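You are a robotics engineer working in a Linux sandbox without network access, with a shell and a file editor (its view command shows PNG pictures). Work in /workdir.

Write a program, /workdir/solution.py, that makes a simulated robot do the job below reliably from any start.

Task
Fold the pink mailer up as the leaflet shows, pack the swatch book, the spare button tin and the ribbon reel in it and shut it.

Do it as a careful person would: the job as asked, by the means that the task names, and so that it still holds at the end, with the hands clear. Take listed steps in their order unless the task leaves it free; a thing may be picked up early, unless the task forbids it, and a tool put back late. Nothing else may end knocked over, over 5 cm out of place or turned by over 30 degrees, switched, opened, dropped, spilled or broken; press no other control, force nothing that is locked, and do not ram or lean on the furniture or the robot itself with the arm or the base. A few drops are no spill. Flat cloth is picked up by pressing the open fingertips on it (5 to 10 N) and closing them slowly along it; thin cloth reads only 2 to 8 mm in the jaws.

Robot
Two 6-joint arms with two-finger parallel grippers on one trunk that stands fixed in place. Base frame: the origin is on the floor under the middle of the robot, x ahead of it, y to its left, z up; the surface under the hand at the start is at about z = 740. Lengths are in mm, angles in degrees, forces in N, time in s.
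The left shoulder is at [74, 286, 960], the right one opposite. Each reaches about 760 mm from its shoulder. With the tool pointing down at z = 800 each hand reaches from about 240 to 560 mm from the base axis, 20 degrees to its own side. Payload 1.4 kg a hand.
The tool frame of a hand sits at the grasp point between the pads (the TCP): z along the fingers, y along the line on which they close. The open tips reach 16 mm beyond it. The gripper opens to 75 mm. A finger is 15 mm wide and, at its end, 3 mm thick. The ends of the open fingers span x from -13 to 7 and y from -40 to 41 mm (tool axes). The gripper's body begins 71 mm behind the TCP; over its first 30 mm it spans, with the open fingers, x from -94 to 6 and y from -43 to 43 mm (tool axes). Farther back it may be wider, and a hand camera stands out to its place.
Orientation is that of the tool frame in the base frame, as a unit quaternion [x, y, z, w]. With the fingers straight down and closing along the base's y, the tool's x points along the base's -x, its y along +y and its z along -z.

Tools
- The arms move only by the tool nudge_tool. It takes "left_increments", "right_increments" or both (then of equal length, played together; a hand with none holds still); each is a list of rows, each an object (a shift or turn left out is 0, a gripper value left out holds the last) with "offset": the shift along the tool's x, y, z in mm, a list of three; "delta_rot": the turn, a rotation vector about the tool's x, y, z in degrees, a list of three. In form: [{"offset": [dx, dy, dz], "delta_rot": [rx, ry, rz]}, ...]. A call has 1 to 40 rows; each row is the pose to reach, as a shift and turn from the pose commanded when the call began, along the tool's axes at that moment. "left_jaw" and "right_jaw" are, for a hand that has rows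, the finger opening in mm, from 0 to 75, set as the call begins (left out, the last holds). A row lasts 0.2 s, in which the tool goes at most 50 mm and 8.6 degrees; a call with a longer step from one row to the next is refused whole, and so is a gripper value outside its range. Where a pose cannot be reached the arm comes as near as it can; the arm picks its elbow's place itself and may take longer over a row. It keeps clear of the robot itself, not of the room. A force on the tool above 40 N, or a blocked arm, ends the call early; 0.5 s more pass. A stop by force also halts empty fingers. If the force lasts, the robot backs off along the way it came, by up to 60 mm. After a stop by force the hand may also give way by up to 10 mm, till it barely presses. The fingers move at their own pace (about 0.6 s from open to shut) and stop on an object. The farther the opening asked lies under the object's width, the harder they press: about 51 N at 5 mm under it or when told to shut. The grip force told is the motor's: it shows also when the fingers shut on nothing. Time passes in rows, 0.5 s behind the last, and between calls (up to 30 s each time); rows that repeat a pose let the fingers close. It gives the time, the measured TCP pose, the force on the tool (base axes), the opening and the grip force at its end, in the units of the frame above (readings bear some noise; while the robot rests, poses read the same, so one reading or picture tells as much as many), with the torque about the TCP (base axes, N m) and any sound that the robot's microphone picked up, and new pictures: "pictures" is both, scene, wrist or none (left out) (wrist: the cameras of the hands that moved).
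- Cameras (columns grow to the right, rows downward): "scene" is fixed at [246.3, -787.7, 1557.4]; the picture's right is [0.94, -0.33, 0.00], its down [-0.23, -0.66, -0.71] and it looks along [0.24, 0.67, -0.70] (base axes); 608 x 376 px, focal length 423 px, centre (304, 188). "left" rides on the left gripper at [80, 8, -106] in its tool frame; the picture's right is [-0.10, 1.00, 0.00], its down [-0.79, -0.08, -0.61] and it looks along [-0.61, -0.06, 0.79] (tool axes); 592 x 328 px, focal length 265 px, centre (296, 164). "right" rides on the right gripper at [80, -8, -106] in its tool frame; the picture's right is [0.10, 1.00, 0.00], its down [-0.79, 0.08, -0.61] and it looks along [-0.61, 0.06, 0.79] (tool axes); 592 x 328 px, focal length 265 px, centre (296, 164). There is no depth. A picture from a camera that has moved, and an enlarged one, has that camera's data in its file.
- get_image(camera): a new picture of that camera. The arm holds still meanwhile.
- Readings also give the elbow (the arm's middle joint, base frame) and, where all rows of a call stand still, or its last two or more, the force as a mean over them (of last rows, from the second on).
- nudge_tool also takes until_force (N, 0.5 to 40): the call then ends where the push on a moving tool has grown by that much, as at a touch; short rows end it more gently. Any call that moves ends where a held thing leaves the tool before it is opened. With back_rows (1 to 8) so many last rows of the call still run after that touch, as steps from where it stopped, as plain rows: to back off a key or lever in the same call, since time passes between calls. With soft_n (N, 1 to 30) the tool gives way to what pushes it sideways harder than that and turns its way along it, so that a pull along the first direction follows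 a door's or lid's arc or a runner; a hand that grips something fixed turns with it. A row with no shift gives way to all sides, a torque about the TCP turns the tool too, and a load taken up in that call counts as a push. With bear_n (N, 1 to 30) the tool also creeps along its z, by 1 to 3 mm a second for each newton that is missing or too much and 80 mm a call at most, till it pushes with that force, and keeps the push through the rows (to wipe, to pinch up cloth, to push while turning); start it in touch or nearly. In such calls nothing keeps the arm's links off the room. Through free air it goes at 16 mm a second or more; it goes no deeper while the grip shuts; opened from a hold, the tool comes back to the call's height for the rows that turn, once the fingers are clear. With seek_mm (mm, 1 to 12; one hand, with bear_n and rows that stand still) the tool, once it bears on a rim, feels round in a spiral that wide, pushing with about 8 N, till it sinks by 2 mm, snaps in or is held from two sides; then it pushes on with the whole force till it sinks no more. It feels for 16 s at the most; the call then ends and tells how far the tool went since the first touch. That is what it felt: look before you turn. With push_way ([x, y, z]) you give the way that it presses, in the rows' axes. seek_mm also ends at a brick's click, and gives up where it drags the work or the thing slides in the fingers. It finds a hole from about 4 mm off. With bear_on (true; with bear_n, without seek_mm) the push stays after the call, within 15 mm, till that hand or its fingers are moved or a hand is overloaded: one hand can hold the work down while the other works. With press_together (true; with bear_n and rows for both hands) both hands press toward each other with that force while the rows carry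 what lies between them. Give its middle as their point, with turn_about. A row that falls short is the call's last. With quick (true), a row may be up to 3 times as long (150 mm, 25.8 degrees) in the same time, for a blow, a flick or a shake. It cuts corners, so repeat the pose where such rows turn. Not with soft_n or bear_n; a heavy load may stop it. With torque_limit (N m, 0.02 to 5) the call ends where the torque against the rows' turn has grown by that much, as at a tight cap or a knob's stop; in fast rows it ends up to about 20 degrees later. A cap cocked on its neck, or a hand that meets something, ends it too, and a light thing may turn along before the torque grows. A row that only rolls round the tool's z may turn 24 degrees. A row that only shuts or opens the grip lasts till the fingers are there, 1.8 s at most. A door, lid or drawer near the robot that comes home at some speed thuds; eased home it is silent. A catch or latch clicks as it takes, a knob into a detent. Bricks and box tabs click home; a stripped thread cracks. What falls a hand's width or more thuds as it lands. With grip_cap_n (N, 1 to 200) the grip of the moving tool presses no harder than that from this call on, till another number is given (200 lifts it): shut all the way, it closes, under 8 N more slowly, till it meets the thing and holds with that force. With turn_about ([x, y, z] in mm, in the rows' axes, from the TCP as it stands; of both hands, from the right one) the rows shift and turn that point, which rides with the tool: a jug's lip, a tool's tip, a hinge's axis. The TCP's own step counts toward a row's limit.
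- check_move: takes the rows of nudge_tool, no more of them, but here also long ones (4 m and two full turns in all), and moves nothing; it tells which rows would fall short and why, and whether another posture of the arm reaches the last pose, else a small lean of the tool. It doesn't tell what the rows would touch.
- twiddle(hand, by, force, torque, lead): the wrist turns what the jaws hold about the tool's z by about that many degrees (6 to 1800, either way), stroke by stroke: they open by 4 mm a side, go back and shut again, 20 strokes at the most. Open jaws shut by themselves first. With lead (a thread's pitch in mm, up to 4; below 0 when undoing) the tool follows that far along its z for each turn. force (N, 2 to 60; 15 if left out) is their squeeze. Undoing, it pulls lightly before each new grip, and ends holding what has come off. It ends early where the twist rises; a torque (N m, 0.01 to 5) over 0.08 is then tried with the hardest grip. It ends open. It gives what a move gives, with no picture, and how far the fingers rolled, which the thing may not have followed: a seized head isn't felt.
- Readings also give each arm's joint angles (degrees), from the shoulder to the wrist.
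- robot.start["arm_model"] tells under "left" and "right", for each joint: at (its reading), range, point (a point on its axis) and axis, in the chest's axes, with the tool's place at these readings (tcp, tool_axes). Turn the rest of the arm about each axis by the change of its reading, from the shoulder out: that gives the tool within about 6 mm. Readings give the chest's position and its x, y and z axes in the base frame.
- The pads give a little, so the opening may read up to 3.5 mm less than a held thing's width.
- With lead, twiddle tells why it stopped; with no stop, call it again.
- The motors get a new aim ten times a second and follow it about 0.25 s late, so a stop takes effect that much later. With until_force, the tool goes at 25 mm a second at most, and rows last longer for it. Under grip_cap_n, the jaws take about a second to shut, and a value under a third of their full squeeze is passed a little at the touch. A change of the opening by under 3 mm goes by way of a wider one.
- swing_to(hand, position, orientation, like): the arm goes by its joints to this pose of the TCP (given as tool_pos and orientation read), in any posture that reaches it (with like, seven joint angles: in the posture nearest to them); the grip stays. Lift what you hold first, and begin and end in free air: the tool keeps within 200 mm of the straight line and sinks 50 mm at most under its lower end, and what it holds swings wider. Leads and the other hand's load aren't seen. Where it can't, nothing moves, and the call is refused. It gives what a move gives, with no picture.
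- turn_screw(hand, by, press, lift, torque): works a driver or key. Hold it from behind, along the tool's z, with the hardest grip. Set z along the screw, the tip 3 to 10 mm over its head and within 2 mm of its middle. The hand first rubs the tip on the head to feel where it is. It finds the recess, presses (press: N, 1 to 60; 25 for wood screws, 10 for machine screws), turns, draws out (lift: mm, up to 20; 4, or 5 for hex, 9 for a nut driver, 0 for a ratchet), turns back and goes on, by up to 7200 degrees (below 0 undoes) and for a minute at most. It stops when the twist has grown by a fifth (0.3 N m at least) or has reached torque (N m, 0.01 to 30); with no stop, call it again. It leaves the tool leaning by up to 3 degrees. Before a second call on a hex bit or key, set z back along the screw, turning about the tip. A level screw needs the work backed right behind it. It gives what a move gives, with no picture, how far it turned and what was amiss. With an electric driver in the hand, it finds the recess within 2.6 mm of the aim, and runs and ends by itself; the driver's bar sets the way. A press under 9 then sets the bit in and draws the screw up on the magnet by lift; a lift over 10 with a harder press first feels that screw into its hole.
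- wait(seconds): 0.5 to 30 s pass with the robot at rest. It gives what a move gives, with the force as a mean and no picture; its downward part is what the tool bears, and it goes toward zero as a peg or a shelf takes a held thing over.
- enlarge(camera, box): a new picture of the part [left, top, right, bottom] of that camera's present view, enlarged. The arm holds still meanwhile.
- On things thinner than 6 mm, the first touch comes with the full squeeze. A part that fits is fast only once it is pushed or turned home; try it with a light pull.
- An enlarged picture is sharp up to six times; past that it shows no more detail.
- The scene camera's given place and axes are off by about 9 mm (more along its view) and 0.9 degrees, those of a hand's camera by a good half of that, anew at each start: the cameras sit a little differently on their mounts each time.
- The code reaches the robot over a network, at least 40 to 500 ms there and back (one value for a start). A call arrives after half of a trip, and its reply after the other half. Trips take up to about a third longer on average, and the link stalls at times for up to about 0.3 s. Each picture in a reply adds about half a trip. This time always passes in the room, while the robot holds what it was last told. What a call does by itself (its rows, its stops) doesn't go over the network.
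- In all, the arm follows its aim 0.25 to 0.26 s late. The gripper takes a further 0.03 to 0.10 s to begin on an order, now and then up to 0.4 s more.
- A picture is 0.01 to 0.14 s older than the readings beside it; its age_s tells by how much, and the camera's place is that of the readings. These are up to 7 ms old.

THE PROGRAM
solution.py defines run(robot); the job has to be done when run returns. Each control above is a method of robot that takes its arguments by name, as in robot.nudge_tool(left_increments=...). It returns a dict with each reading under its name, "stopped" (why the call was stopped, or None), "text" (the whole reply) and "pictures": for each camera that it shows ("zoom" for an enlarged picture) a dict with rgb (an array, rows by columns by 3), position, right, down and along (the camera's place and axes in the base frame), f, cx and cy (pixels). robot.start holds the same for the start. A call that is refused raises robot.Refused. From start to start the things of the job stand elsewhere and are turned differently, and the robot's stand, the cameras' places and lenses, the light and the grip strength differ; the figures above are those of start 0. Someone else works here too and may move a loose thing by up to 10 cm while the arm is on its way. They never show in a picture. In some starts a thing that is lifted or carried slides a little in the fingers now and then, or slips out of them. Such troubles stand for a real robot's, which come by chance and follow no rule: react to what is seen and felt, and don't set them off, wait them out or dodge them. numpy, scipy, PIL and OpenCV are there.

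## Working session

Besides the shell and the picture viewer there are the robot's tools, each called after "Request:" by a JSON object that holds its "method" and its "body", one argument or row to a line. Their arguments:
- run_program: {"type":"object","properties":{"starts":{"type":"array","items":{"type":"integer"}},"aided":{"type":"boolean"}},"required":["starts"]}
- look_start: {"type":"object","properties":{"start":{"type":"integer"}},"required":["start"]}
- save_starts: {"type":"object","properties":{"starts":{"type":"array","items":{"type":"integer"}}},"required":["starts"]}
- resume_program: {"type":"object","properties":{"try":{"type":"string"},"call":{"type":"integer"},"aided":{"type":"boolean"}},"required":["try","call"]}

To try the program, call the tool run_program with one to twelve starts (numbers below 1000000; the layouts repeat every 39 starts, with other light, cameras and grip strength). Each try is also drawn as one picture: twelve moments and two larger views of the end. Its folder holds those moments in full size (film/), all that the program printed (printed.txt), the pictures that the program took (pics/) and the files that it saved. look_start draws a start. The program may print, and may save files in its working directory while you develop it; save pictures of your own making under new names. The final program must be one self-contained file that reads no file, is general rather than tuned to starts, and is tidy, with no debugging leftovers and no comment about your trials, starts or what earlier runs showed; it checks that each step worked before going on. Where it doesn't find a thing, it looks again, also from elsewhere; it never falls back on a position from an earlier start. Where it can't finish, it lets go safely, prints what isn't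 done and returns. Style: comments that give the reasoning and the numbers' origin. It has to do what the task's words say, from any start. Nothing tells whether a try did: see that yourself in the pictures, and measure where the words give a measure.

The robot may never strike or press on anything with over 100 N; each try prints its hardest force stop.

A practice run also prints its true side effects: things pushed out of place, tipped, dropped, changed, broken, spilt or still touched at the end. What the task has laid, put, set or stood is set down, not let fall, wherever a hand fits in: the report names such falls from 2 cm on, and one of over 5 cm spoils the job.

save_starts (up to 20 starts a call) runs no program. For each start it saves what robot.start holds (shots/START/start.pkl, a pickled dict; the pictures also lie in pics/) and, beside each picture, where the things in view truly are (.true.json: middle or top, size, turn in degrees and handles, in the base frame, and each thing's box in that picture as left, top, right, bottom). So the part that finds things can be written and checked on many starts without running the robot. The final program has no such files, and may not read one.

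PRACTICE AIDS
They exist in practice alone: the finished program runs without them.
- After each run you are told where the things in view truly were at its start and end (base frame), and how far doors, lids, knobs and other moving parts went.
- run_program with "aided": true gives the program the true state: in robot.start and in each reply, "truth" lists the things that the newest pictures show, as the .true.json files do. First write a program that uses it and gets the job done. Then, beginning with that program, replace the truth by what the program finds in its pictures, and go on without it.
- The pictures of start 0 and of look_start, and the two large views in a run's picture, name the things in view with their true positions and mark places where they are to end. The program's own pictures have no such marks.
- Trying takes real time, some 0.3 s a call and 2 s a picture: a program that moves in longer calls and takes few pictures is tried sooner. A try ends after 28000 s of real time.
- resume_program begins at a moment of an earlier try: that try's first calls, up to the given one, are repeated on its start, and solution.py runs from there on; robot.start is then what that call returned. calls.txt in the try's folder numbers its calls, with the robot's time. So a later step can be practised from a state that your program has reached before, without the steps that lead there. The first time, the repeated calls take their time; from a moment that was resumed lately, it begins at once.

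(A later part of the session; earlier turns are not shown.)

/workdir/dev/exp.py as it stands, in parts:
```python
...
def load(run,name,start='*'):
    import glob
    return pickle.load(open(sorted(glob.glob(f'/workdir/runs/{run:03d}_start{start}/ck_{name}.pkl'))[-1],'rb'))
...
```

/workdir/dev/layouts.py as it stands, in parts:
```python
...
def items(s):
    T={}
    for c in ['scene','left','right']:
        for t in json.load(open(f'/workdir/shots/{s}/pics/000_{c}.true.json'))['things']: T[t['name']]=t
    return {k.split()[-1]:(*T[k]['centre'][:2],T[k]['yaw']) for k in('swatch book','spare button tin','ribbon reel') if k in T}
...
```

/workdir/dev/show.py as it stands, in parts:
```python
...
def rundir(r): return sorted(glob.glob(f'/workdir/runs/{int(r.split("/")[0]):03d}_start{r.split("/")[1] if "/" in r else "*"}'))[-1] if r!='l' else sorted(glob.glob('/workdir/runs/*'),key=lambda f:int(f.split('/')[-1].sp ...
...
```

```bash
cd /workdir; cat dev/harness.py; for s in 32 8 17 5 38; do echo == $s; grep -n "LOOK" runs/072_start$s/log.txt | tail -6; done
```

```text
"""dev harness: logging + checkpoints"""
import pickle,os,sys,glob,time
import numpy as np,cv2
cv2.setNumThreads(1)
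from PIL import Image
np.set_printoptions(precision=1,suppress=True,linewidth=220)
def say(*a):
    with open('log.txt','a') as f: print(*a,file=f)
class Proxy:
    def __init__(s,robot,n=0):
        s._r=robot;s.start=robot.start;s.Refused=robot.Refused;s.n=n;s.log={n:robot.start};s.truth={};s._take(robot.start);s.hook=None;s.stops=[];s.views=[];s.looks=[]
    def _take(s,r):
        for x in r.get('truth') or []: s.truth[x['name'].replace('pink mailer','').strip()]=dict(x,n=s.n)
    def __getattr__(s,name):
        if name.startswith('_'): raise AttributeError(name)
        def f(**k):
            r=getattr(s._r,name)(**k);s.n+=1;s.log[s.n]=dict(r,tool=name,pictures={k:{**p,'rgb':None,'jpg':cv2.imencode('.jpg',p['rgb'],[1,92])[1]} for k,p in (r.get('pictures') or {}).items()});s._take(r)
            return r
        return f
    def save(s): pickle.dump(s.log,open('log.pkl','wb'));pickle.dump(s.stops,open('stops.pkl','wb'));pickle.dump(s.views,open('views.pkl','wb'));pickle.dump(s.looks,open('looks.pkl','wb'))
== 32
467:   LOOK left [358.1 -43.1 -50. ] prior off [-2.2  1. ] err [-1.7  0.3] -0.3 met 571 0.68 {}
488:   LOOK left [358.2 -42.9 -50. ] prior off [-1.6  0.2] err [-3.7  1.1] -0.2 met 611 0.70 {'lid': (64, 65)}
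498:   LOOK left [358.2 -42.9 -50. ] prior off [-3.7  1.1] err [-3.8  1.3] -0.5 met 622 0.63 {'lid': (89, 91)}
508:   LOOK left [358.2 -42.9 -50. ] prior off [-3.8  1.3] err [-3.7  1. ] -0.5 met 620 0.63 {'lid': (89, 91)}
518:   LOOK left [358.6 -42.9 -49.9] prior off [-3.9  0.7] err [-4.5  0.8] -0.5 met 612 0.62 {'lid': (89, 91)}
528:   LOOK left [358.6 -42.9 -49.9] prior off [-4.5  0.8] err [-4.7  1.1] -0.7 met 623 0.63 {'lid': (90, 91)}
== 8
480:   LOOK left [354.5 -42.3 -50.2] prior off [-0.6  0. ] err [-1.6  1.3] -0.1 met 619 0.69 {}
501:   LOOK left [354.4 -42.2 -50.2] prior off [-1.5  1.3] err [-2.6  1. ] 0.0 met 584 0.69 {'lid': (63, 64)}
511:   LOOK left [354.7 -41.9 -50.3] prior off [-2.5  0.6] err [-3.2  1.5] 0.0 met 640 0.65 {'lid': (89, 91)}
521:   LOOK left [355.1 -41.8 -50.2] prior off [-3.4  1.2] err [-2.9  0.9] -0.1 met 654 0.66 {'lid': (89, 91)}
531:   LOOK left [355.1 -41.8 -50.2] prior off [-2.9  0.9] err [-3.4  1. ] -0.1 met 646 0.66 {'lid': (89, 91)}
541:   LOOK left [355.1 -41.8 -50.2] prior off [-3.4  1. ] err [-3.4  1.3] -0.2 met 658 0.67 {'lid': (89, 91)}
== 17
470:   LOOK left [357.  -41.4 -50. ] prior off [-3.4  1.8] err [-3.   0.9] -0.0 met 556 0.68 {}
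491:   LOOK left [357.  -41.2 -49.9] prior off [-2.9  0.9] err [-4.2  2.2] -0.1 met 561 0.64 {'lid': (67, 67)}
501:   LOOK left [357.  -41.3 -49.9] prior off [-4.3  2.2] err [-4.2  2.1] -0.2 met 694 0.69 {'lid': (88, 91)}
511:   LOOK left [357.  -41.3 -49.9] prior off [-4.2  2.1] err [-4.5  2.3] -0.3 met 698 0.69 {'lid': (88, 91)}
521:   LOOK left [357.  -41.3 -49.9] prior off [-4.5  2.3] err [-4.6  2.3] -0.1 met 697 0.68 {'lid': (88, 91)}
531:   LOOK left [357.  -41.3 -49.9] prior off [-4.6  2.3] err [-4.   2.4] -0.2 met 696 0.68 {'lid': (88, 91)}
== 5
445:   LOOK left [369.3   6.7 -90.6] prior off [-1.8 -1.1] err [-1.3 -0.4] -0.6 met 655 0.66 {'wing L': (91, None)}
450:   LOOK left [356.6 -42.2 -50.3] prior off [0.5 4. ] err [-0.7  0.8] -0.1 met 491 0.56 {}
462:   LOOK left [358.  -41.8 -50.7] prior off [-1.3 -0.5] err [-5.4  3.6] -0.3 met 367 0.63 {'tuck': (44, None)}
468:   LOOK left [358.2 -43.1 -50.5] prior off [-6.5  4.3] err [-1.4  1.4] -0.1 met 515 0.61 {}
489:   LOOK left [358.2 -43.1 -50.5] prior off [-1.4  1.4] err [-4.   1.8] -0.1 met 562 0.64 {'lid': (83, 84)}
499:   LOOK left [357.9 -43.1 -50.5] prior off [-3.8  2.1] err [-2.6  1.6] 0.1 met 721 0.69 {'lid': (90, 91)}
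== 38
496:   LOOK left [374.7  -2.8 -90.8] prior off [-0.5 -0.1] err [-1.3  0.3] 0.7 met 694 0.69 {'wing L': (98, None)}
501:   LOOK left [353.3 -40.9 -50.2] prior off [3.6 5.8] err [-0.1  1.1] 0.0 met 583 0.68 {}
513:   LOOK left [354.2 -41.3 -50.8] prior off [-0.9  0.6] err [-0.2  0.7] 0.7 met 446 0.73 {'tuck': (47, None)}
519:   LOOK left [357.5 -39.8 -50. ] prior off [-1.1 -2.7] err [-0.2  1.8] -0.2 met 559 0.66 {}
540:   LOOK left [357.8 -39.5 -50.1] prior off [-0.2  1.3] err [-1.6  0.9] -0.2 met 656 0.72 {'lid': (84, 85)}
550:   LOOK left [357.4 -39.5 -50.7] prior off [-1.4  1.2] err [-0.7  2. ] 0.3 met 739 0.70 {'lid': (90, 91)}
```

```bash
cd /workdir; for s in 12 21 28; do echo == $s; tail -32 runs/072_start$s/log.txt | cut -c1-150; done
```

```text
== 12
[458] l -516,-79,71 off 3,-1,-3 F 0.3,-0.3,2.2 o75 
[459] l -516,-79,71 off 3,-1,-3 F 0.3,-0.3,2.2 o75 
[460] l -518,-78,128 off 2,0,-1 F -0.0,-0.1,0.2 o75 
[462] l -371,-6,218 off -1,-0,-1 F -0.0,-0.0,0.7 o75 
[464] l -220,-5,219 off 0,0,0 F -0.1,-0.2,-0.3 o75 
[466] l -228,-37,208 off 1,-2,-1 F -0.1,0.1,0.7 o75 
[468] l -516,-79,72 off 3,0,-2 F 0.2,-0.4,1.4 o75 
   AGAIN swatch book
[470] l -517,-79,72 off 3,-0,-2 F 0.1,-0.3,1.4 o75 
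[471] l -517,-79,72 off 3,-0,-2 F 0.1,-0.3,1.4 o75 
[472] l -518,-79,127 off 1,1,-2 F -0.0,-0.2,0.8 o75 
[474] l -370,-5,218 off -1,0,-1 F -0.1,-0.1,0.6 o75 
[476] l -220,-6,218 off 0,-0,-0 F -0.2,-0.2,0.4 o75 
[478] l -229,-37,208 off 1,-2,-0 F 0.0,-0.0,0.3 o75 
[480] l -518,-79,72 off 1,-1,-2 F 0.1,0.0,1.3 o75 
   AGAIN swatch book
[482] l -518,-79,72 off 1,-1,-2 F 0.1,0.0,1.3 o75 
[483] l -518,-79,72 off 1,-1,-2 F 0.1,0.0,1.4 o75 
[484] l -519,-79,127 off -0,0,-2 F 0.3,-0.1,1.0 o75 
[486] l -371,-6,217 off -1,-0,-2 F 0.1,-0.2,1.5 o75 
[488] l -219,-5,218 off 1,0,-0 F -0.2,-0.1,-0.1 o75 
[490] l -230,-37,208 off 0,-1,-1 F 0.0,-0.1,0.4 o75 
[492] l -518,-80,73 off 2,-1,-1 F -0.1,0.1,0.4 o75 
   AGAIN swatch book
[494] l -518,-80,73 off 2,-1,-1 F -0.1,0.1,0.4 o75 
[495] l -518,-80,73 off 2,-1,-1 F -0.1,0.1,0.5 o75 
[496] l -519,-79,126 off 1,0,-2 F 0.2,-0.3,1.2 o75 
[498] l -370,-5,219 off -1,1,0 F -0.0,-0.2,-0.0 o75 
[500] l -218,-5,219 off 2,0,0 F -0.4,-0.1,-0.5 o75 
[502] l -229,-36,207 off 1,-1,-1 F -0.1,-0.2,0.6 o75 
TROUBLE the swatch book could not be picked up
   SEE 504: box 379 -7 741 -90.0 0 tuck=0
== 21
   AGAIN swatch book
[413] l -491,-80,73 off 1,-0,-1 F -0.1,-0.0,0.5 o75 
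[414] l -491,-80,73 off 1,0,-1 F -0.1,-0.0,0.6 o75 
[415] l -457,-122,129 off 0,1,0 F -0.2,-0.2,-0.3 o75 
[417] l -486,-81,74 off 1,-1,1 F -0.4,0.1,-0.7 o75 
   AGAIN swatch book
[419] l -486,-81,74 off 1,-1,1 F -0.4,0.1,-0.7 o75 
[420] l -486,-81,74 off 0,-1,1 F -0.4,0.1,-0.8 o75 
[421] l -453,-123,129 off -0,0,0 F 0.1,-0.2,0.4 o75 
[423] l -482,-81,74 off 0,-1,0 F -0.3,0.0,-0.2 o75 
[425] l -487,-83,27 off 2,-2,-0 F 0.1,0.0,0.6 o75 
   AGAIN swatch book
[427] l -487,-83,27 off 2,-2,-0 F 0.1,0.0,0.6 o75 
[428] l -487,-83,27 off 2,-2,-1 F 0.1,0.0,0.8 o75 
[429] l -459,-120,129 off -1,1,1 F -0.0,-0.0,-0.4 o75 
[431] l -491,-80,73 off 0,-0,-1 F 0.2,-0.0,0.6 o75 
   AGAIN swatch book
[433] l -491,-80,73 off 0,0,-1 F 0.2,-0.0,0.6 o75 
[434] l -492,-80,73 off 0,0,-1 F 0.2,-0.0,0.5 o75 
[435] l -458,-123,129 off -1,-0,0 F 0.2,-0.2,0.6 o75 
[437] l -489,-81,73 off 1,-1,-1 F 0.2,-0.1,1.2 o75 
   AGAIN swatch book
[439] l -489,-81,73 off 1,-1,-1 F 0.1,-0.0,1.2 o75 
[440] l -489,-81,73 off 0,-1,-1 F 0.2,-0.0,1.1 o75 
[441] l -456,-123,128 off -1,0,-0 F 0.1,-0.2,0.7 o75 
[443] l -485,-82,74 off -0,-1,-0 F -0.2,0.1,0.0 o75 
   AGAIN swatch book
[445] l -485,-82,74 off -0,-1,0 F -0.3,0.1,0.1 o75 
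[446] l -485,-82,74 off -0,-1,0 F -0.3,0.1,0.1 o75 
[447] l -451,-124,128 off -0,1,-1 F 0.2,-0.2,0.7 o75 
TROUBLE the swatch book could not be picked up
   SEE 449: box 376 4 741 -90.0 0
== 28
[450] l -31,0,6 off -1,-3,-0 F 0.1,0.5,-0.4 o51 
[451] l -30,1,6 off -0,-2,-0 F 0.0,0.3,-0.0 o60 
[452] l -29,2,58 off 1,-1,-1 F 0.0,-0.0,0.1 o60 
[453] l -189,-41,120 off 1,-1,-2 F -0.2,-0.0,0.9 o60 
   SEE 454: box 382 -8 741 -91.0 0 lid=0 tuck=0
[455] l -403,-51,187 off 1,-1,-1 F -0.0,0.0,1.0 o60 
   take ribbon reel [ 320. -440.    0.]
[456] r 436,-59,74 off -0,-1,-0 F -0.3,-0.3,1.2 o75 
[458] r 435,-60,28 off 2,-3,-1 F -0.5,-0.2,1.4 o75 
[460] r 434,-60,4 off -0,-3,-1 F -0.1,0.2,-0.0 o68 
[461] r 434,-60,4 off -1,-3,-1 F -0.0,0.3,-0.1 o47 
[462] r 436,-57,30 off 1,-0,1 F 0.1,0.5,-1.0 o47 
   took [ 320.8 -438.9    0. ] true [ 316.1 -439.4  129. ] lean 32
[463] r 211,-20,28 off 1,0,-2 F 0.2,-1.5,3.3 o47 
[464] r 33,6,102 off 3,-1,-0 F 0.1,-0.1,0.7 o47 
[465] r 29,18,19 off -1,-2,-1 F -0.0,0.1,0.0 o47 
[466] r 30,26,7 off -0,-3,-0 F -0.3,0.8,-0.7 o47 
[467] r 30,27,7 off -0,-2,-0 F -0.3,0.7,-0.5 o56 
[468] r 29,27,56 off -1,-2,-2 F 0.2,-0.2,0.8 o56 
[469] r 186,-38,123 off -4,2,-0 F 0.1,0.0,-0.5 o56 
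   SEE 470: box 385 -9 741 -90.0 0
[471] r 393,-47,189 off -3,0,0 F 0.4,-0.1,-0.4 o56 
   take spare button tin [ 236. -440.  -60.]
[472] r 435,-143,73 off -1,-1,0 F -0.1,0.1,0.2 o75 
[476] r 437,-145,30 off 0,0,0 F -0.0,0.0,-0.2 o75 
[477] r 431,-155,71 off 0,1,-1 F -0.6,-0.4,2.2 o75 
   AGAIN spare button tin
[478] r 431,-155,71 off 0,1,-1 F -0.6,-0.4,2.2 o75 
[479] r 431,-155,72 off 0,1,-1 F -0.5,-0.4,2.0 o75 
[482] r 418,-171,94 off 0,0,-0 F -0.0,-0.0,0.0 o75 
TROUBLE a move ended early: right hand out of reach, approached as far as the arm can
   SEE 483: box 385 -9 741 -90.0 0
```

```bash
cd /workdir; cat dev/pk.py; ls runs/072_start12; grep -n "take\|took\|AGAIN" runs/072_start12/log.txt | head -20;  grep -n "take\|took\|AGAIN" runs/072_start21/log.txt | head -14; cd dev; python3 pk.py 1 2 72/12:492-502; cp a.png b.png;  python3 pk.py 1 2 72/21:416-430
```

```text
# pk.py out-scale cols run/start:idx[:cam] ... -> dev/a.png
import sys,pickle,cv2
from show import *
a=sys.argv[1:];sc=float(a[0]);cols=int(a[1]);ims=[];names=[]
for x in a[2:]:
    r,i,*c=x.split(':');L=pickle.load(open(rundir(r)+'/log.pkl','rb'));c=c[0] if c else ''
    for i in range(int(i.split('-')[0]),int(i.split('-')[-1])+1):
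        for k,p in (L.get(i,{}).get('pictures') or {}).items():
            if k.startswith(c): ims.append(Image.fromarray(p['rgb'] if p['rgb'] is not None else cv2.imdecode(p['jpg'],1)));names.append(f'{r} {i} {k}')
grid(ims,names,'/workdir/dev/a.png',cols,sc);print(len(names))
calls.txt
ck_A.pkl
ck_C.pkl
ck_back.pkl
ck_drawnL.pkl
ck_drawnR.pkl
ck_front.pkl
ck_start.pkl
ck_swap1.pkl
ck_swap2.pkl
ck_tray.pkl
film
film.png
log.pkl
log.txt
looks.pkl
pics
printed.txt
solution.py
stops.pkl
t_A
t_C
t_back
t_drawnL
t_drawnR
t_front
t_start
t_swap1
t_swap2
t_tray
views.pkl
45:   take swatch book [342.8 468.   96. ]
51:   took [342.1 468.5  96. ] true [340.4 471.3 -83.7] lean 0
57:   take ribbon reel [ 284.6 -210.8    0. ]
63:   took [ 287.9 -213.4    0. ] true [ 285.7 -214.9    4.3] lean 0
69:   take spare button tin [ 413.5 -164.5    0. ]
75:   took [ 414.  -165.5    0. ] true [ 415.5 -166.3  153.3] lean 0
366:   take swatch book [300. 520. 105.]
368:   AGAIN swatch book
376:   AGAIN swatch book
384:   AGAIN swatch book
392:   AGAIN swatch book
400:   AGAIN swatch book
408:   AGAIN swatch book
416:   AGAIN swatch book
424:   AGAIN swatch book
45:   take swatch book [378.5 412.3  96. ]
51:   took [378.6 415.1  96. ] true [377.3 415.7  95.7] lean 12
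57:   take ribbon reel [ 376.5 -240.5    0. ]
63:   took [ 378.9 -242.7    0. ] true [ 377.1 -243.3  -78.3] lean 0
350:   take swatch book [300. 460.  90.]
353:   AGAIN swatch book
358:   AGAIN swatch book
363:   AGAIN swatch book
368:   AGAIN swatch book
374:   AGAIN swatch book
379:   AGAIN swatch book
384:   AGAIN swatch book
389:   AGAIN swatch book
4
6
```

View /workdir/dev/b.png

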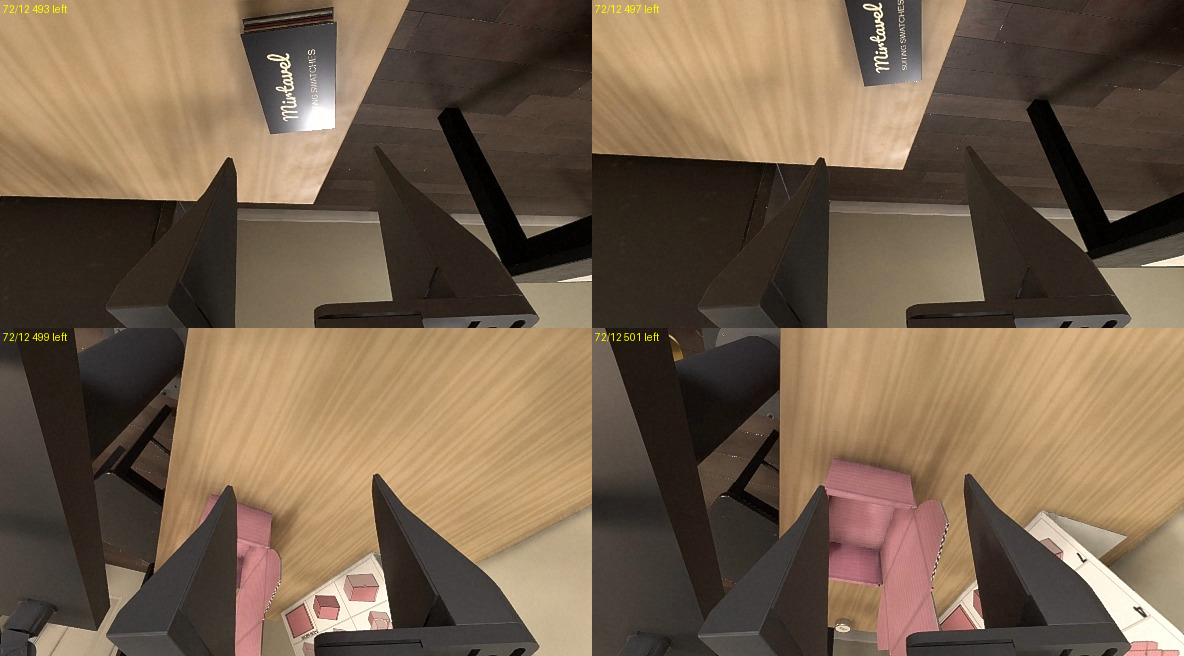

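View /workdir/dev/a.png

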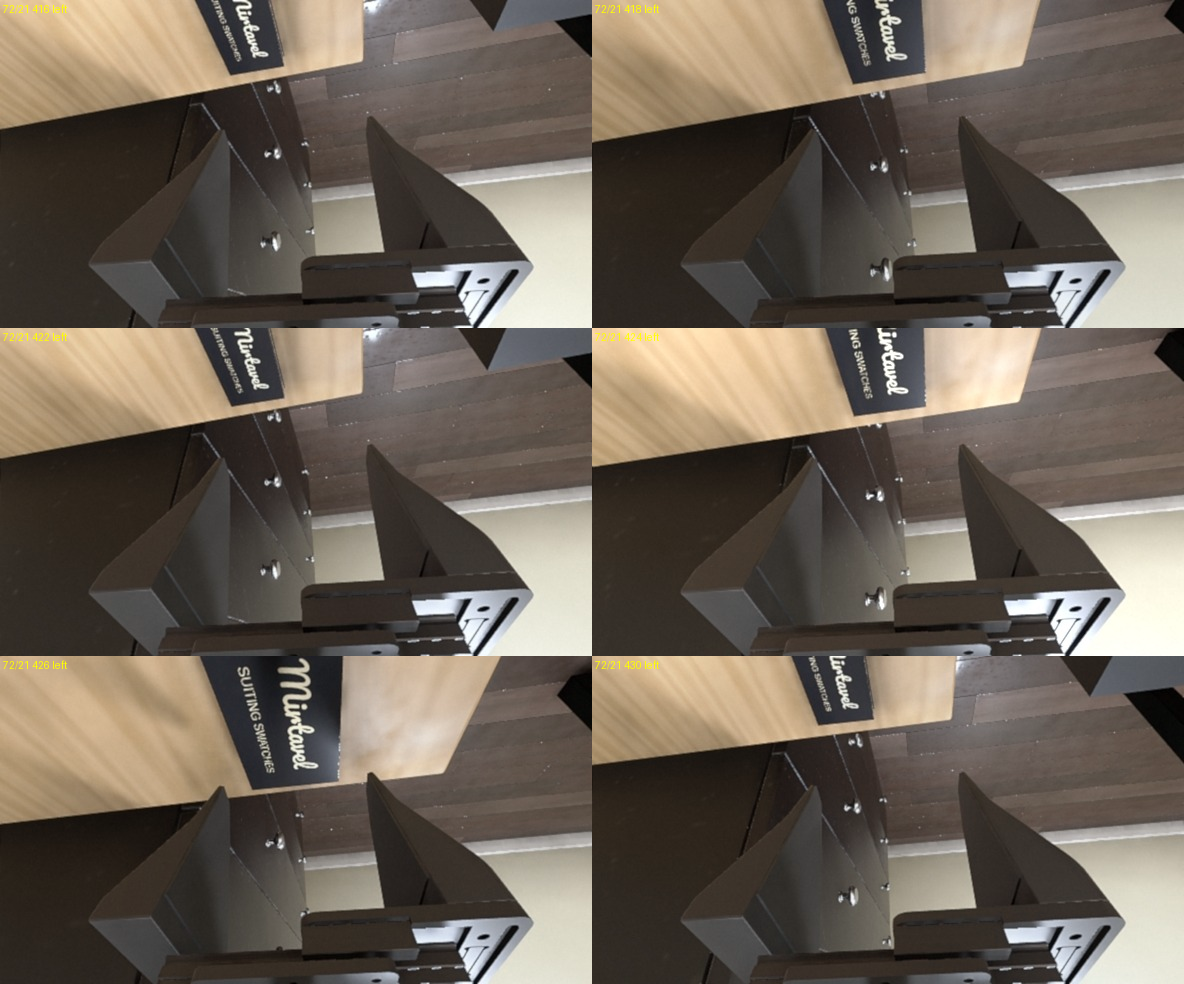

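```bash
cd /workdir/dev; cat > tx.py <<'E'
# tx.py run/start a b : reply texts
import sys,pickle
from show import *
L=pickle.load(open(rundir(sys.argv[1])+'/log.pkl','rb'))
for i in range(int(sys.argv[2]),int(sys.argv[3])+1):
    r=L[i];print(i,r.get('tool'),r.get('time_s'),r.get('stopped'),[(k,v) for k,v in r.items() if 'reach' in k or k=='heard'],*[(r[a+'_tool_pos'],r[a+'_joint angles']) for a in sys.argv[4:] if a+'_tool_pos' in r])
E
python3 tx.py 72/28 472 482 right; grep -n "take\|took\|AGAIN" ../runs/072_start28/log.txt; echo; sed -n '/CKPT start/,$p' ../runs/072_start14/log.txt | head -60 | cut -c1-170
```

```text
472 nudge_tool 944.6 None [] ([231.1, -443.4, 827.7], [-37.4, -2.6, 0.0, 143.2, 29.6, 104.6, 48.8])
473 get_image None None []
474 nudge_tool 947.5 None [('right hand out of reach, approached as far as the arm can', "row 10 (row 10: the arm would meet the robot's body; short by 3.0 mm and 4.0 degrees)")] ([226.5, -448.5, 783.4], [-40.2, 5.0, 0.0, 149.8, 9.9, 89.6, -9.2])
475 swing_to 948.4 None [] ([226.4, -448.5, 783.4], [-40.2, 5.0, 0.0, 149.8, 9.9, 89.6, -9.2])
476 swing_to 949.2 None [] ([226.5, -448.5, 783.5], [-40.1, 5.0, 0.0, 149.8, 9.9, 89.7, -9.1])
477 nudge_tool 950.3 None [] ([216.6, -442.5, 826.0], [-40.7, -6.8, 0.0, 147.8, 23.5, 89.6, -9.5])
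478 nudge_tool 951.1 None [] ([216.7, -442.5, 826.0], [-40.7, -6.8, 0.0, 147.8, 23.5, 89.6, -9.5])
479 nudge_tool 952.6 None [] ([216.7, -442.6, 826.1], [-40.7, -6.8, 0.0, 147.8, 23.5, 89.6, -9.5])
480 nudge_tool 953.7 None [('right hand out of reach, approached as far as the arm can', "row 2 (row 2: the arm would meet the robot's body; short by 9.0 mm and 0.0 degrees)")] ([200.2, -428.8, 848.3], [-40.9, -15.9, 0.0, 148.6, 31.9, 89.3, -10.0])
481 swing_to 954.5 None [] ([200.1, -428.8, 848.2], [-40.9, -15.9, 0.0, 148.6, 31.9, 89.3, -10.0])
482 swing_to 955.4 None [] ([200.2, -428.9, 848.2], [-40.9, -15.8, 0.0, 148.6, 31.9, 89.3, -10.0])
45:   take ribbon reel [ 546.8 -375.2    0. ]
51:   took [ 544.5 -377.9    0. ] true [ 541.1 -376.5  130. ] lean 0
57:   take swatch book [302.5 294.5 138. ]
63:   took [302.5 294.5 138. ] true [304.2 294.6 -42. ] lean 0
69:   take spare button tin [ 344.5 -289.5    0. ]
75:   took [ 346.2 -290.5    0. ] true [ 347.1 -290.4   13. ] lean 0
392:   take swatch book [304. 416. 165.]
398:   took [302.8 414.5 165. ] true [302.2 418.6 -15. ] lean 20
408:   take ribbon reel [ 320. -440.    0.]
414:   took [ 320.8 -438.9    0. ] true [ 316.1 -439.4  129. ] lean 32
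424:   take spare button tin [ 236. -440.  -60.]
428:   AGAIN spare button tin

CKPT start 114
[115] l -254,-118,228 off -2,-0,-1 F 0.2,0.0,-0.2 o75 
[116] r 312,17,228 off 1,-2,-1 F 0.3,-0.2,1.1 o75 
    box [ 385.9   17.3 -103.6] err [-0.4  0.9] -0.0
[119] r 161,80,44 off 2,1,0 F -0.1,-0.1,-0.2 o0 
[120] r 162,80,9 off 3,1,0 F -0.2,-0.2,0.2 o0 
[121] r 86,84,19 off 1,-2,-1 F -0.3,-0.1,0.4 o0 
[122] r 85,84,40 off 0,-1,-4 F -0.5,0.0,1.0 o0 
[123] r 310,19,229 off -1,0,0 F 0.0,0.2,0.6 o74 
    box [396.4  75.  -97.1] err [-0.5  1. ] -0.2
   vs expected [-2.9 -7.1  2.7]
[126] l -215,67,42 off -1,-1,-1 F 0.0,-0.3,0.7 o0 
[127] l -216,67,9 off -1,-1,0 F 0.1,-0.1,0.2 o0 
[129] l -143,-135,20 off -0,-2,-1 F 0.2,-0.2,1.1 o0 
[130] l -143,-134,44 off -0,-1,0 F 0.2,-0.2,0.4 o0 
[131] l -204,-94,229 off 1,-1,0 F 0.0,0.1,0.3 o75 
    box [332.1  20.1 -60.6] err [0.4 0.3] 0.2
   vs expected [-9.7  2.3 -3.3]
[134] r 186,-73,41 off 1,-4,-2 F -0.6,2.9,-3.2 o0 
[135] r 185,-72,7 off 1,-2,-1 F -0.3,1.1,-1.2 o0 
[138] r 185,-73,3 off 0,-0,0 F -0.3,1.1,-1.7 o0 
[139] r 178,-110,63 off -3,-3,-0 F -0.0,1.2,-1.1 o0 
[140] r 270,-153,227 off 0,1,-2 F 0.1,0.0,0.3 o75 
    box [331.7  20.  -60.6] err [ 0.3 -0.1] 0.2
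   vs expected [-78.2 -34.4 -38.9]
[143] r 186,-72,41 off 1,-3,-3 F -0.4,0.3,-0.5 o0 
[144] r 185,-71,10 off 1,-2,1 F -0.5,2.0,-2.2 o0 
[147] r 185,-72,4 off 0,-0,1 F -0.2,1.5,-1.9 o0 
[148] r 181,-109,60 off -1,-2,-3 F -0.1,0.4,-1.0 o0 
[149] r 269,-154,225 off -0,-0,-4 F 0.2,-0.3,1.9 o75 
    box [331.7  19.9 -60.5] err [ 0.4 -0.1] 0.2
   vs expected [-77.8 -34.5 -38.9]
[152] r 185,-73,41 off 1,-3,-2 F -0.3,1.3,-1.5 o0 
[153] r 186,-72,7 off 1,-3,-2 F -0.8,2.4,-3.7 o0 
[156] r 186,-72,4 off 0,0,1 F -0.1,0.6,-0.5 o0 
[157] r 182,-107,63 off -1,-1,-1 F -0.2,1.3,-2.0 o0 
[158] r 269,-154,224 off -0,-0,-4 F 0.1,-0.4,2.3 o74 
    box [331.7  20.  -60.5] err [ 0.3 -0.1] 0.2
   vs expected [-77.8 -34.3 -38.9]
[161] r 184,-73,42 off -1,-3,-2 F 0.3,-1.3,2.4 o0 
[162] r 184,-70,9 off -0,-1,-0 F 0.2,-1.0,1.8 o0 
[165] r 184,-70,4 off 0,0,1 F -0.2,1.0,-1.1 o0 
[166] r 180,-107,61 off -1,-2,-3 F -0.1,0.0,-0.8 o0 
[167] r 268,-153,229 off -1,1,0 F 0.0,-0.3,0.5 o75 
    box [331.9  20.1 -60.6] err [0.4 0.1] 0.2
   vs expected [-77.6 -34.3 -39. ]
[170] r 185,-72,42 off 1,-2,-2 F -0.2,1.2,-0.7 o0 
[171] r 186,-71,6 off 1,-1,-2 F -0.2,0.0,-0.4 o0 
[174] r 185,-70,4 off -0,0,1 F -0.0,0.8,-0.6 o0 
[175] r 180,-109,63 off -2,-3,-1 F -0.6,3.2,-4.3 o0 
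[176] r 269,-155,226 off 0,-1,-3 F -0.0,-0.1,0.8 o74 
    box [331.9  19.9 -60.6] err [0.5 0. ] 0.2
   vs expected [-77.9 -34.4 -38.8]
[179] r 185,-71,41 off 1,-2,-2 F -0.1,0.4,-0.5 o0 
[180] r 186,-72,8 off 1,-2,-1 F -0.5,2.3,-2.8 o0 
[183] r 185,-70,4 off 0,0,1 F -0.2,0.7,-0.7 o0 
[184] r 179,-106,62 off -2,-0,-2 F 1.1,-4.8,6.6 o0 
[185] r 269,-152,226 off 0,1,-2 F 0.0,-0.3,1.9 o75 
    box [331.8  19.8 -60.5] err [ 0.6 -0.1] 0.2
   vs expected [-77.9 -34.5 -38.8]
```

```bash
cd /workdir/dev; sed -n '/CKPT drawnR/,$p' ../runs/072_start35/log.txt | cut -c1-150 | head -90
```

```text
CKPT drawnR 381
[382] r 223,-23,24 off 0,-2,-0 F -0.1,-0.0,-0.3 o0 
[383] r 162,-23,111 off 0,-1,-0 F -1.1,0.1,0.1 o0 
[384] r 183,-19,90 off -3,-1,3 F -0.2,-0.1,0.1 o68 
[385] r 118,-18,109 off -2,1,2 F -1.1,0.2,-1.2 o68 
[386] r 87,-21,97 off -4,-0,1 F -0.8,-0.0,-2.0 o68 
[387] r 83,-22,72 off -1,-0,1 F 0.8,0.2,-3.2 o68 
   SEE 388: box 379 7 742 -89.0 0 Rtop=86 Rinner=15 Router=86
[389] r 79,-23,63 off 0,-1,1 F -0.1,0.6,-4.1 o68 
[390] r 67,-24,55 off 2,-1,-1 F -0.0,0.2,-2.8 o68 
[391] r 68,-23,43 off 1,-1,-0 F -0.1,0.0,-1.7 o56 
[392] r 72,-24,31 off -0,-2,0 F -0.1,-0.2,-2.0 o46 
[393] r 76,-25,22 off -0,-3,-2 F 0.3,-0.1,-0.8 o37 
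[394] r 81,-25,19 off 0,-3,0 F -0.1,0.3,-1.5 o27 
   SEE 395: box 379 7 742 -89.0 0 RfrontE=90 Rtop=92 Rinner=72 Router=90 RbackE=91
[396] r 85,-24,20 off -1,-2,1 F 0.0,0.7,-1.1 o19 
   SEE 397: box 379 7 742 -89.0 0 RfrontE=91 Rtop=76 Rinner=94
[401] r 88,-24,19 off -2,-2,0 F 0.2,0.3,-0.3 o10 
   SEE 402: box 380 7 742 -89.0 0 RfrontE=90 Rtop=70 Rinner=110 RbackE=90
[403] r 92,-24,18 off 2,-2,-1 F 2.6,-0.1,0.3 o13 
[404] r 94,-27,7 off 1,-4,-6 F 3.6,-0.6,-2.2 o14 
   SEE 405: box 380 6 742 -89.0 0 Rtop=79 Rinner=101
[406] r 91,-25,9 off -3,2,2 F 0.5,0.1,-0.6 o13 
[407] r 83,-23,15 off 2,-1,-1 F -0.1,0.2,-0.8 o28 
   SEE 408: box 379 6 742 -89.0 0
[409] r 88,-26,12 off 2,-4,-4 F -0.1,-0.3,2.1 o18 
   SEE 410: box 379 6 742 -89.0 0 Rinner=100
[411] r 90,-25,12 off -1,-3,-4 F 0.4,-0.4,2.4 o9 
   SEE 412: box 379 6 742 -89.0 0 Rinner=101
[413] r 93,-26,11 off 2,-4,-5 F 4.5,-0.2,2.7 o10 
[414] r 95,-27,5 off -1,-2,-4 F 4.9,-0.4,-5.7 o14 
   SEE 415: box 379 6 742 -90.0 0 Rtop=80 Rinner=100
[416] r 92,-25,7 off -3,2,2 F 0.6,0.0,-0.6 o14 
[417] r 84,-24,17 off 3,-2,-5 F 0.1,-0.1,1.3 o28 
   SEE 418: box 379 6 742 -90.0 0 Rinner=99
[419] r 86,-24,21 off 0,-2,-1 F 0.0,-0.3,0.8 o18 
   SEE 420: box 379 6 742 -90.0 0
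[421] r 90,-23,21 off -0,-1,-1 F 0.1,-0.2,0.8 o10 
   SEE 422: box 379 6 742 -90.0 0 Rinner=100
[423] r 92,-24,20 off 1,-2,-2 F 2.8,-0.2,1.1 o10 
[424] r 95,-27,10 off 1,-4,-5 F 3.7,-0.7,-2.0 o14 
   SEE 425: box 379 6 742 -90.0 0 Rtop=81 Rinner=99
[426] r 92,-26,11 off -2,1,1 F 0.3,0.1,-0.4 o14 
[427] r 83,-24,14 off 2,-2,-2 F 0.0,-0.0,-0.3 o28 
   SEE 428: box 379 6 742 -90.0 0 Rinner=98
[429] r 88,-25,13 off 2,-3,-3 F -0.2,-0.3,1.2 o18 
   SEE 430: box 379 6 742 -90.0 0
[431] r 90,-25,13 off -0,-3,-3 F 0.2,-0.1,1.5 o10 
   SEE 432: box 379 6 742 -90.0 0 Rinner=99
[433] r 93,-26,13 off 3,-4,-3 F 5.6,0.0,1.3 o10 
[434] r 96,-28,3 off -4,2,-4 F 6.5,-0.5,-8.1 o14 
   SEE 435: box 379 5 742 -90.0 0
[436] r 93,-24,6 off -4,4,3 F 0.5,0.0,-1.1 o14 
[437] r 92,-24,6 off -5,4,3 F 0.5,0.1,-1.1 o24 
[438] r 91,-22,103 off 1,0,-2 F 0.1,-0.1,1.1 o24 
[439] r 223,-23,23 off -0,-1,-1 F 0.1,-0.4,-0.3 o0 
[440] r 160,-23,113 off -2,-2,2 F 0.2,-0.1,0.2 o0 
[441] r 181,-18,90 off -5,-0,3 F 0.9,-0.1,1.0 o68 
[442] r 116,-18,109 off -4,0,2 F -0.0,0.0,-0.2 o68 
[443] r 87,-24,92 off -3,-4,-4 F 0.5,-0.5,0.7 o68 
[444] r 91,-28,64 off 7,-6,-7 F 0.2,-0.2,0.2 o68 
   SEE 445: box 379 5 742 -90.0 0 Rinner=98
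[446] r 84,-27,56 off 5,-5,-6 F -0.1,0.1,-0.8 o68 
[447] r 71,-28,49 off 6,-5,-7 F -0.0,0.1,-0.3 o68 
[448] r 71,-27,38 off 4,-5,-5 F -0.0,0.2,0.0 o56 
[449] r 76,-28,26 off 4,-6,-5 F -0.1,-0.1,0.1 o46 
[450] r 80,-28,19 off 4,-6,-5 F -0.2,0.2,0.0 o37 
[451] r 82,-27,16 off 1,-5,-3 F -0.2,0.4,-0.3 o28 
   SEE 452: box 379 5 742 -90.0 0
[453] r 88,-25,15 off 2,-3,-4 F -0.2,-0.1,1.7 o18 
   SEE 454: box 379 5 742 -90.0 0
[455] r 91,-26,15 off 0,-4,-4 F 0.3,0.2,1.8 o9 
   SEE 456: box 379 5 742 -90.0 0 Rinner=99
[457] r 92,-26,15 off 1,-4,-4 F 3.2,-0.0,2.2 o9 
[458] r 95,-28,7 off 1,-5,-6 F 3.5,-0.5,-2.0 o14 
   SEE 459: box 379 5 742 -90.0 0 Rtop=82
[460] r 92,-26,8 off -2,1,1 F 0.3,0.2,-0.8 o13 
[461] r 82,-23,15 off 1,-1,-1 F 0.2,-0.1,-0.4 o28 
   SEE 462: box 379 5 742 -90.0 0 Rtop=81 Rinner=98
[463] r 88,-25,12 off 2,-3,-4 F 0.0,-0.6,2.2 o18 
   SEE 464: box 379 5 742 -90.0 0
[465] r 91,-24,13 off 0,-3,-3 F 0.2,-0.2,2.1 o10 
   SEE 466: box 379 5 742 -90.0 0 Rtop=82 Rinner=99
[467] r 93,-26,12 off 2,-4,-4 F 4.5,-0.4,2.5 o10 
[468] r 96,-28,4 off 0,-3,-5 F 5.0,-0.6,-5.1 o14 
   SEE 469: box 379 5 742 -90.0 0
[470] r 93,-26,6 off -3,2,2 F 0.4,0.2,-0.9 o14 
[471] r 84,-24,18 off 3,-2,-4 F 0.4,-0.4,1.1 o28 
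   SEE 472: box 379 5 742 -90.0 0 Rtop=81 Rinner=98
[473] r 87,-23,19 off 1,-1,-3 F 0.0,-0.5,1.8 o18 
```

```bash
cd /workdir/dev; python3 tx.py 72/35 396 404 right | cut -c1-260; python3 - <<'E'
import pickle
from show import *
L=pickle.load(open(rundir('72/35')+'/log.pkl','rb'))
for i in (398,399,400,401): print(i,L[i]['text'][:700],'\n')
E
python3 tx.py 72/14 134 139 right | cut -c1-330; grep -c click ../runs/072_start*/log.txt; grep -h -B1 -A1 click ../runs/072_start*/log.txt | grep click | cut -c1-120
```

```text
396 nudge_tool 852.9 None [] ([349.4, -74.5, 777.4], [38.1, 29.3, 0.0, 116.8, 18.4, 99.7, 38.4])
397 enlarge None None []
398 nudge_tool 854.9 stopped in row 3 (right hand): the held thing left the tool; the commanded pose is now the measured one [] ([349.3, -78.7, 777.0], [37.6, 28.9, 0.0, 117.6, 18.0, 99.6, 37.5])
399 swing_to 856.0 stopped (right hand): the held thing left the tool; the commanded pose is now the measured one [] ([348.9, -78.1, 776.9], [37.8, 28.9, 0.0, 117.6, 18.0, 99.6, 37.5])
400 swing_to 857.0 None [] ([349.7, -78.7, 777.1], [37.6, 28.9, 0.0, 117.6, 17.9, 99.6, 37.4])
401 nudge_tool 859.6 None [] ([349.7, -78.3, 776.1], [37.7, 29.0, 0.0, 117.7, 17.6, 99.8, 37.6])
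402 enlarge None None []
403 nudge_tool 861.7 None [] ([349.8, -82.4, 774.9], [37.5, 29.1, 0.0, 117.8, 17.8, 100.4, 37.4])
404 nudge_tool 864.9 None [] ([346.1, -83.9, 763.6], [37.4, 30.5, 0.0, 119.0, 15.6, 99.7, 37.1])
398 time_s: 854.9
left_tool_pos: [322.8, 60.6, 804.1]
left_orientation: [0.684, 0.672, -0.196, 0.206]
left_wrist_force: [-1.2, 1.6, 4.8]
left_mean force: [-0.04, -0.47, 13.88]
left_wrist_torque: [-0.04, -0.09, 0.02]
left_opening: 2.4
left_grasp_force: 55.6
left_joint angles: [35.5, 19.7, 0.0, 127.0, 12.2, 63.9, -50.7]
left_elbow: [149.2, 237.0, 1209.0]
right_tool_pos: [349.3, -78.7, 777.0]
right_orientation: [0.01, 0.987, 0.016, 0.158]
right_wrist_force: [0.7, 0.5, 0.2]
right_mean force: [0.18, 0.04, 2.04]
right_wrist_torque: [-0.04, 0.02, -0.01]
right_opening: 12.8
right_grasp_force: 0.2
right_joint angles: [37.6, 28.9, 0.0, 117.6, 18.0, 99.6, 37.5]
right_elbow: [176.9, -209.9, 1191.0]
right jo 

399 time_s: 856.0
left_tool_pos: [323.1, 60.6, 804.2]
left_orientation: [0.684, 0.672, -0.196, 0.206]
left_wrist_force: [0.4, -0.2, 0.3]
left_wrist_torque: [0.02, -0.06, -0.01]
left_opening: 2.4
left_grasp_force: 54.6
left_joint angles: [35.4, 19.7, 0.0, 127.0, 12.2, 63.9, -50.7]
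left_elbow: [149.2, 237.0, 1209.0]
right_tool_pos: [348.9, -78.1, 776.9]
right_orientation: [0.008, 0.987, 0.016, 0.157]
right_wrist_force: [-1.1, 0.6, 0.2]
right_wrist_torque: [-0.01, -0.03, 0.02]
right_opening: 10.4
right_grasp_force: 11.0
right_joint angles: [37.8, 28.9, 0.0, 117.6, 18.0, 99.6, 37.5]
right_elbow: [176.9, -209.9, 1191.0]
chest position: [0.2, -0.1, 960.0]
chest axes: [[1.0, 0.0, 0.0], [0.0, 1.0, 0.0], 

400 time_s: 857.0
left_tool_pos: [323.2, 60.7, 804.3]
left_orientation: [0.684, 0.672, -0.196, 0.206]
left_wrist_force: [-0.1, -0.1, 0.5]
left_wrist_torque: [-0.01, 0.02, 0.02]
left_opening: 2.4
left_grasp_force: 55.2
left_joint angles: [35.4, 19.7, 0.0, 127.0, 12.2, 63.9, -50.7]
left_elbow: [149.2, 237.0, 1209.0]
right_tool_pos: [349.7, -78.7, 777.1]
right_orientation: [0.01, 0.987, 0.016, 0.158]
right_wrist_force: [0.7, -0.3, 0.4]
right_wrist_torque: [-0.06, 0.0, -0.03]
right_opening: 8.8
right_grasp_force: 24.7
right_joint angles: [37.6, 28.9, 0.0, 117.6, 17.9, 99.6, 37.4]
right_elbow: [176.9, -209.9, 1191.0]
chest position: [0.2, -0.1, 960.0]
chest axes: [[1.0, 0.0, 0.0], [0.0, 1.0, 0.0], [0 

401 time_s: 859.6
left_tool_pos: [322.5, 63.3, 802.5]
left_orientation: [0.684, 0.674, -0.194, 0.202]
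left_wrist_force: [1.2, -0.2, 14.1]
left_wrist_torque: [0.14, -0.02, 0.07]
left_opening: 2.4
left_grasp_force: 54.8
left_joint angles: [35.3, 19.9, 0.0, 127.1, 12.5, 64.2, -50.8]
left_elbow: [150.0, 237.2, 1208.0]
right_tool_pos: [349.7, -78.3, 776.1]
right_orientation: [0.011, 0.987, 0.016, 0.159]
right_wrist_force: [-1.7, 0.5, 0.4]
right_wrist_torque: [0.05, 0.04, 0.02]
right_opening: 10.4
right_grasp_force: 4.6
right_joint angles: [37.7, 29.0, 0.0, 117.7, 17.6, 99.8, 37.6]
right_elbow: [177.1, -209.1, 1190.9]
left joints allow a turn about the tool's z of: [60.0, -180.0]
right joints allow a  

134 nudge_tool 304.7 None [] ([363.1, -178.5, 809.4], [10.6, 9.1, 0.0, 154.2, -19.2, 82.9, 80.3])
135 nudge_tool 305.9 None [] ([364.2, -177.5, 774.7], [10.8, 20.3, 0.0, 155.5, -32.0, 83.1, 80.4])
136 nudge_tool 308.4 stopped in row 9 (right hand): the force on the tool passed its limit at 47 N (the readings are from after the stop); the commanded pose is now the measured one [] ([366.2, -176.8, 770.4], [10.8, 21.3, 0.0, 153.6, -29.3, 82.9, 80.4])
137 swing_to 309.4 None [] ([364.0, -177.4, 769.3], [10.8, 21.3, 0.0, 153.9, -29.3, 83.0, 80.5])
138 swing_to 310.4 None [] ([363.8, -177.9, 769.6], [10.7, 21.2, 0.0, 153.8, -29.0, 82.9, 80.4])
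139 nudge_tool 311.8 None [] ([328.1, -191.8, 831.2], [8.8, -4.7, 0.0, 158.3, -7.0, 82.0, 78.5])
../runs/072_start1/log.txt:2
../runs/072_start12/log.txt:2
../runs/072_start14/log.txt:0
../runs/072_start17/log.txt:2
../runs/072_start19/log.txt:0
../runs/072_start21/log.txt:1
../runs/072_start28/log.txt:1
../runs/072_start32/log.txt:1
../runs/072_start35/log.txt:1
../runs/072_start38/log.txt:2
../runs/072_start5/log.txt:2
../runs/072_start8/log.txt:2
[340] l -96,-28,7 off -2,-5,-6 F -3.4,-0.7,-1.7 o14  click, click
[396] r 93,-23,9 off -1,-1,-4 F 3.5,-0.7,-2.2 o14  click, click
[337] l -96,-25,7 off -3,-2,-5 F -3.1,-1.0,-2.0 o14  click, click
[390] r 93,-28,8 off -0,-6,-5 F 3.8,-0.5,-2.2 o14  click, click
[337] l -97,-29,4 off -1,-4,-5 F -5.0,-0.5,-4.6 o14  click, click
[393] r 95,-24,8 off 2,-1,-5 F 3.1,-1.0,-2.1 o14  click, click
[379] r 94,-26,7 off 1,-3,-6 F 3.5,-0.7,-1.7 o14  click, click
[370] l -100,-27,3 off 0,3,-4 F -6.0,-1.0,-7.8 o14  click, click
[338] l -99,-31,3 off 2,-0,-4 F -6.2,-0.5,-8.3 o14  click, click
[348] l -97,-28,3 off -1,-3,-5 F -4.9,-0.6,-4.8 o14  click, click
[377] l -97,-26,3 off -1,-1,-5 F -4.6,-1.0,-4.1 o14  click, click
[436] r 94,-25,8 off 1,-2,-5 F 3.5,-0.8,-2.1 o13  click, click
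[326] l -97,-29,3 off -2,-4,-5 F -4.7,-0.5,-5.1 o13  click, click
[379] r 94,-27,6 off 0,-4,-6 F 3.6,-0.5,-1.5 o14  click, click
[345] l -97,-28,4 off -1,-3,-5 F -4.6,-0.5,-5.5 o14  click, click
[414] r 95,-27,5 off -0,-2,-3 F 4.9,-0.4,-6.1 o14  click, click
```

```bash
cd /workdir/dev; python3 - <<'E'
import pickle
from show import *
for s in (35,21,28,32):
    L=pickle.load(open(rundir(f'72/{s}')+'/log.pkl','rb'))
    print(s,[(i,r['tool'],[(k,v) for k,v in r.items() if 'click' in str(v) and k not in('text','pictures')]) for i,r in L.items() if 'click' in r.get('text','')])
L=pickle.load(open(rundir(f'72/35')+'/log.pkl','rb'))
print([ (x['name'],x.get('now'),{k:v for k,v in x.items() if k not in ('name','now','pivot','axis','box')}) for x in L[435]['truth'] if 'right' in x['name'] or x['name']=='pink mailer'])
E
cat ../runs/072_start35/printed.txt; sed -n '/CKPT drawnR/,$p' ../runs/072_start21/log.txt | cut -c1-150 | sed -n 12,34p;  sed -n '/CKPT drawnR/,$p' ../runs/072_start32/log.txt | cut -c1-150 | sed -n 12,34p
```

```text
35 [(348, 'nudge_tool', [('heard', 'click, click')])]
21 [(325, 'swing_to', [('heard', 'click, click')]), (379, 'nudge_tool', [('heard', 'click, click')])]
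28 [(370, 'nudge_tool', [('heard', 'click, click')]), (422, 'swing_to', [('heard', 'click, click')])]
32 [(338, 'nudge_tool', [('heard', 'click, click')]), (390, 'swing_to', [('heard', 'click, click')])]
[('pink mailer', None, {'centre': [379.0, 5.0, 742.0], 'size': [186.0, 113.0, 3.0], 'yaw': -90.0, 'tilt': 0, 'foot_top_z': [740.0, 743.0]}), ('pink mailer right front ear', 89.5, {'centre': [348.0, -85.0, 777.0], 'handles': [[368.0, -85.0, 773.0]], 'moves': 'turns', 'shut_open': [90.0, 0.0]}), ('pink mailer right outer wall', 89.7, {'centre': [380.0, -88.0, 778.0], 'moves': 'turns', 'shut_open': [90.0, 0.0]}), ('pink mailer right inner wall', 98.9, {'centre': [380.0, -82.0, 780.0], 'handles': [[380.0, -82.0, 751.0]], 'moves': 'turns', 'shut_open': [90.0, 0.0]}), ('pink mailer right wall top', 81.4, {'centre': [380.0, -85.0, 815.0], 'moves': 'turns', 'shut_open': [90.0, 0.0]}), ('pink mailer right back ear', 89.5, {'centre': [414.0, -85.0, 779.0], 'handles': [[395.0, -85.0, 777.0]], 'moves': 'turns', 'shut_open': [90.0, 0.0]})]
TROUBLE the tabs of the right wall did not lock
reached C
[370] r 72,-23,32 off -0,-1,1 F -0.3,-0.0,-2.4 o46 
[371] r 77,-24,23 off 0,-1,-1 F 0.0,-0.0,-1.2 o35 
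[372] r 81,-23,20 off 0,-1,1 F -0.2,0.3,-1.5 o28 
   SEE 373: box 375 5 741 -90.0 0 Rinner=70 Rtop=93 Router=89 RbackE=89
[374] r 85,-23,20 off -1,-1,1 F 0.2,0.5,-0.9 o19 
   SEE 375: box 375 5 742 -90.0 0 Rinner=92 Rtop=78 Router=90 RbackE=90
[376] r 90,-22,20 off -1,-0,1 F -0.2,0.4,-1.0 o9 
   SEE 377: box 375 5 741 -90.0 0 Rinner=110 Rtop=70
[378] r 91,-22,20 off 0,-0,1 F 2.7,0.0,-0.5 o9 
[379] r 94,-26,7 off 1,-3,-6 F 3.5,-0.7,-1.7 o14  click, click
   SEE 380: box 375 5 742 -90.0 0 Rinner=99 Rtop=81
[381] r 92,-25,8 off -2,1,1 F 0.4,0.1,-0.3 o13 
[382] r 92,-24,8 off -2,1,1 F 0.4,0.1,-0.3 o24 
[383] r 89,-22,104 off -1,-0,-1 F 0.3,0.1,0.3 o24 
[384] r 219,-51,228 off -2,0,-0 F 0.4,-0.2,0.4 o75 
   SEE 387: box 375 5 742 -90.0 0 Rinner=98 back=85
   LOOK right [373.    0.7 -90.3] prior off [-0.3 -0.1] err [-0.2  0.2] 0.5 met 551 0.58 {}
[388] l -50,-54,50 off -2,-2,0 F 0.5,0.5,-0.9 o2 
[389] l -48,-51,52 off 0,1,2 F 0.1,0.1,-0.8 o45 
[390] l -130,-71,129 off -0,-1,-1 F 0.1,0.1,0.2 o45 
[391] l -220,-53,230 off 1,-1,1 F 0.4,0.3,-1.0 o75 
   SEE 394: box 376 4 741 -90.0 0
   LOOK left [374.3  -0.6 -90.3] prior off [-1.5 -1. ] err [-0.5 -0.8] -0.1 met 672 0.71 {}
[382] r 72,-24,30 off -0,-2,-1 F -0.1,-0.0,-1.6 o46 
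[383] r 77,-23,22 off 0,-1,-2 F 0.2,-0.2,-0.7 o37 
[384] r 81,-24,18 off 0,-2,-1 F 0.1,-0.1,-0.1 o28 
   SEE 385: box 381 7 742 -89.0 0 RbackE=91 Router=90 Rtop=91 Rinner=72
[386] r 85,-23,18 off -1,-1,-1 F 0.2,-0.0,0.8 o19 
   SEE 387: box 381 8 742 -89.0 0 RfrontE=91 RbackE=90 Rtop=76 Rinner=95
[391] r 91,-23,17 off 0,-1,-2 F 0.1,-0.2,0.9 o9 
   SEE 392: box 381 7 742 -89.0 0 RfrontE=90 Rtop=81 Rinner=100
[393] r 90,-23,17 off -0,-1,-2 F 0.1,-0.0,0.8 o24 
[394] r 91,-22,103 off 1,-0,-2 F 0.2,-0.5,1.6 o24 
[395] r 219,-59,229 off -0,-0,0 F -0.2,0.2,-0.7 o75 
   SEE 398: box 381 7 742 -89.0 0 back=84 Rinner=99
   LOOK right [377.9   5.6 -89. ] prior off [-2.7 -1.5] err [-2.3 -1.5] 0.0 met 557 0.61 {}
[399] l -47,-54,49 off -1,-1,-1 F 0.4,0.1,-0.1 o3 
[400] l -45,-51,51 off 1,2,1 F -0.1,-0.3,0.0 o45 
[401] l -130,-73,129 off -0,-3,-1 F -0.4,-0.1,0.8 o45 
[402] l -220,-53,228 off 1,-0,-1 F -0.0,-0.1,0.4 o75 
   SEE 405: box 383 5 741 -89.0 0 Rtop=80
   LOOK left [379.6   3.4 -89. ] prior off [-4.4 -3.2] err [-2.4 -0.7] -0.5 met 657 0.71 {}
[406] l -393,-45,187 off 2,1,-1 F -0.1,0.0,0.1 o75 
[407] r 406,-52,188 off 1,1,-0 F -0.4,0.1,0.9 o75 
CKPT tray 407
   take swatch book [336.8 570.   34. ]
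```

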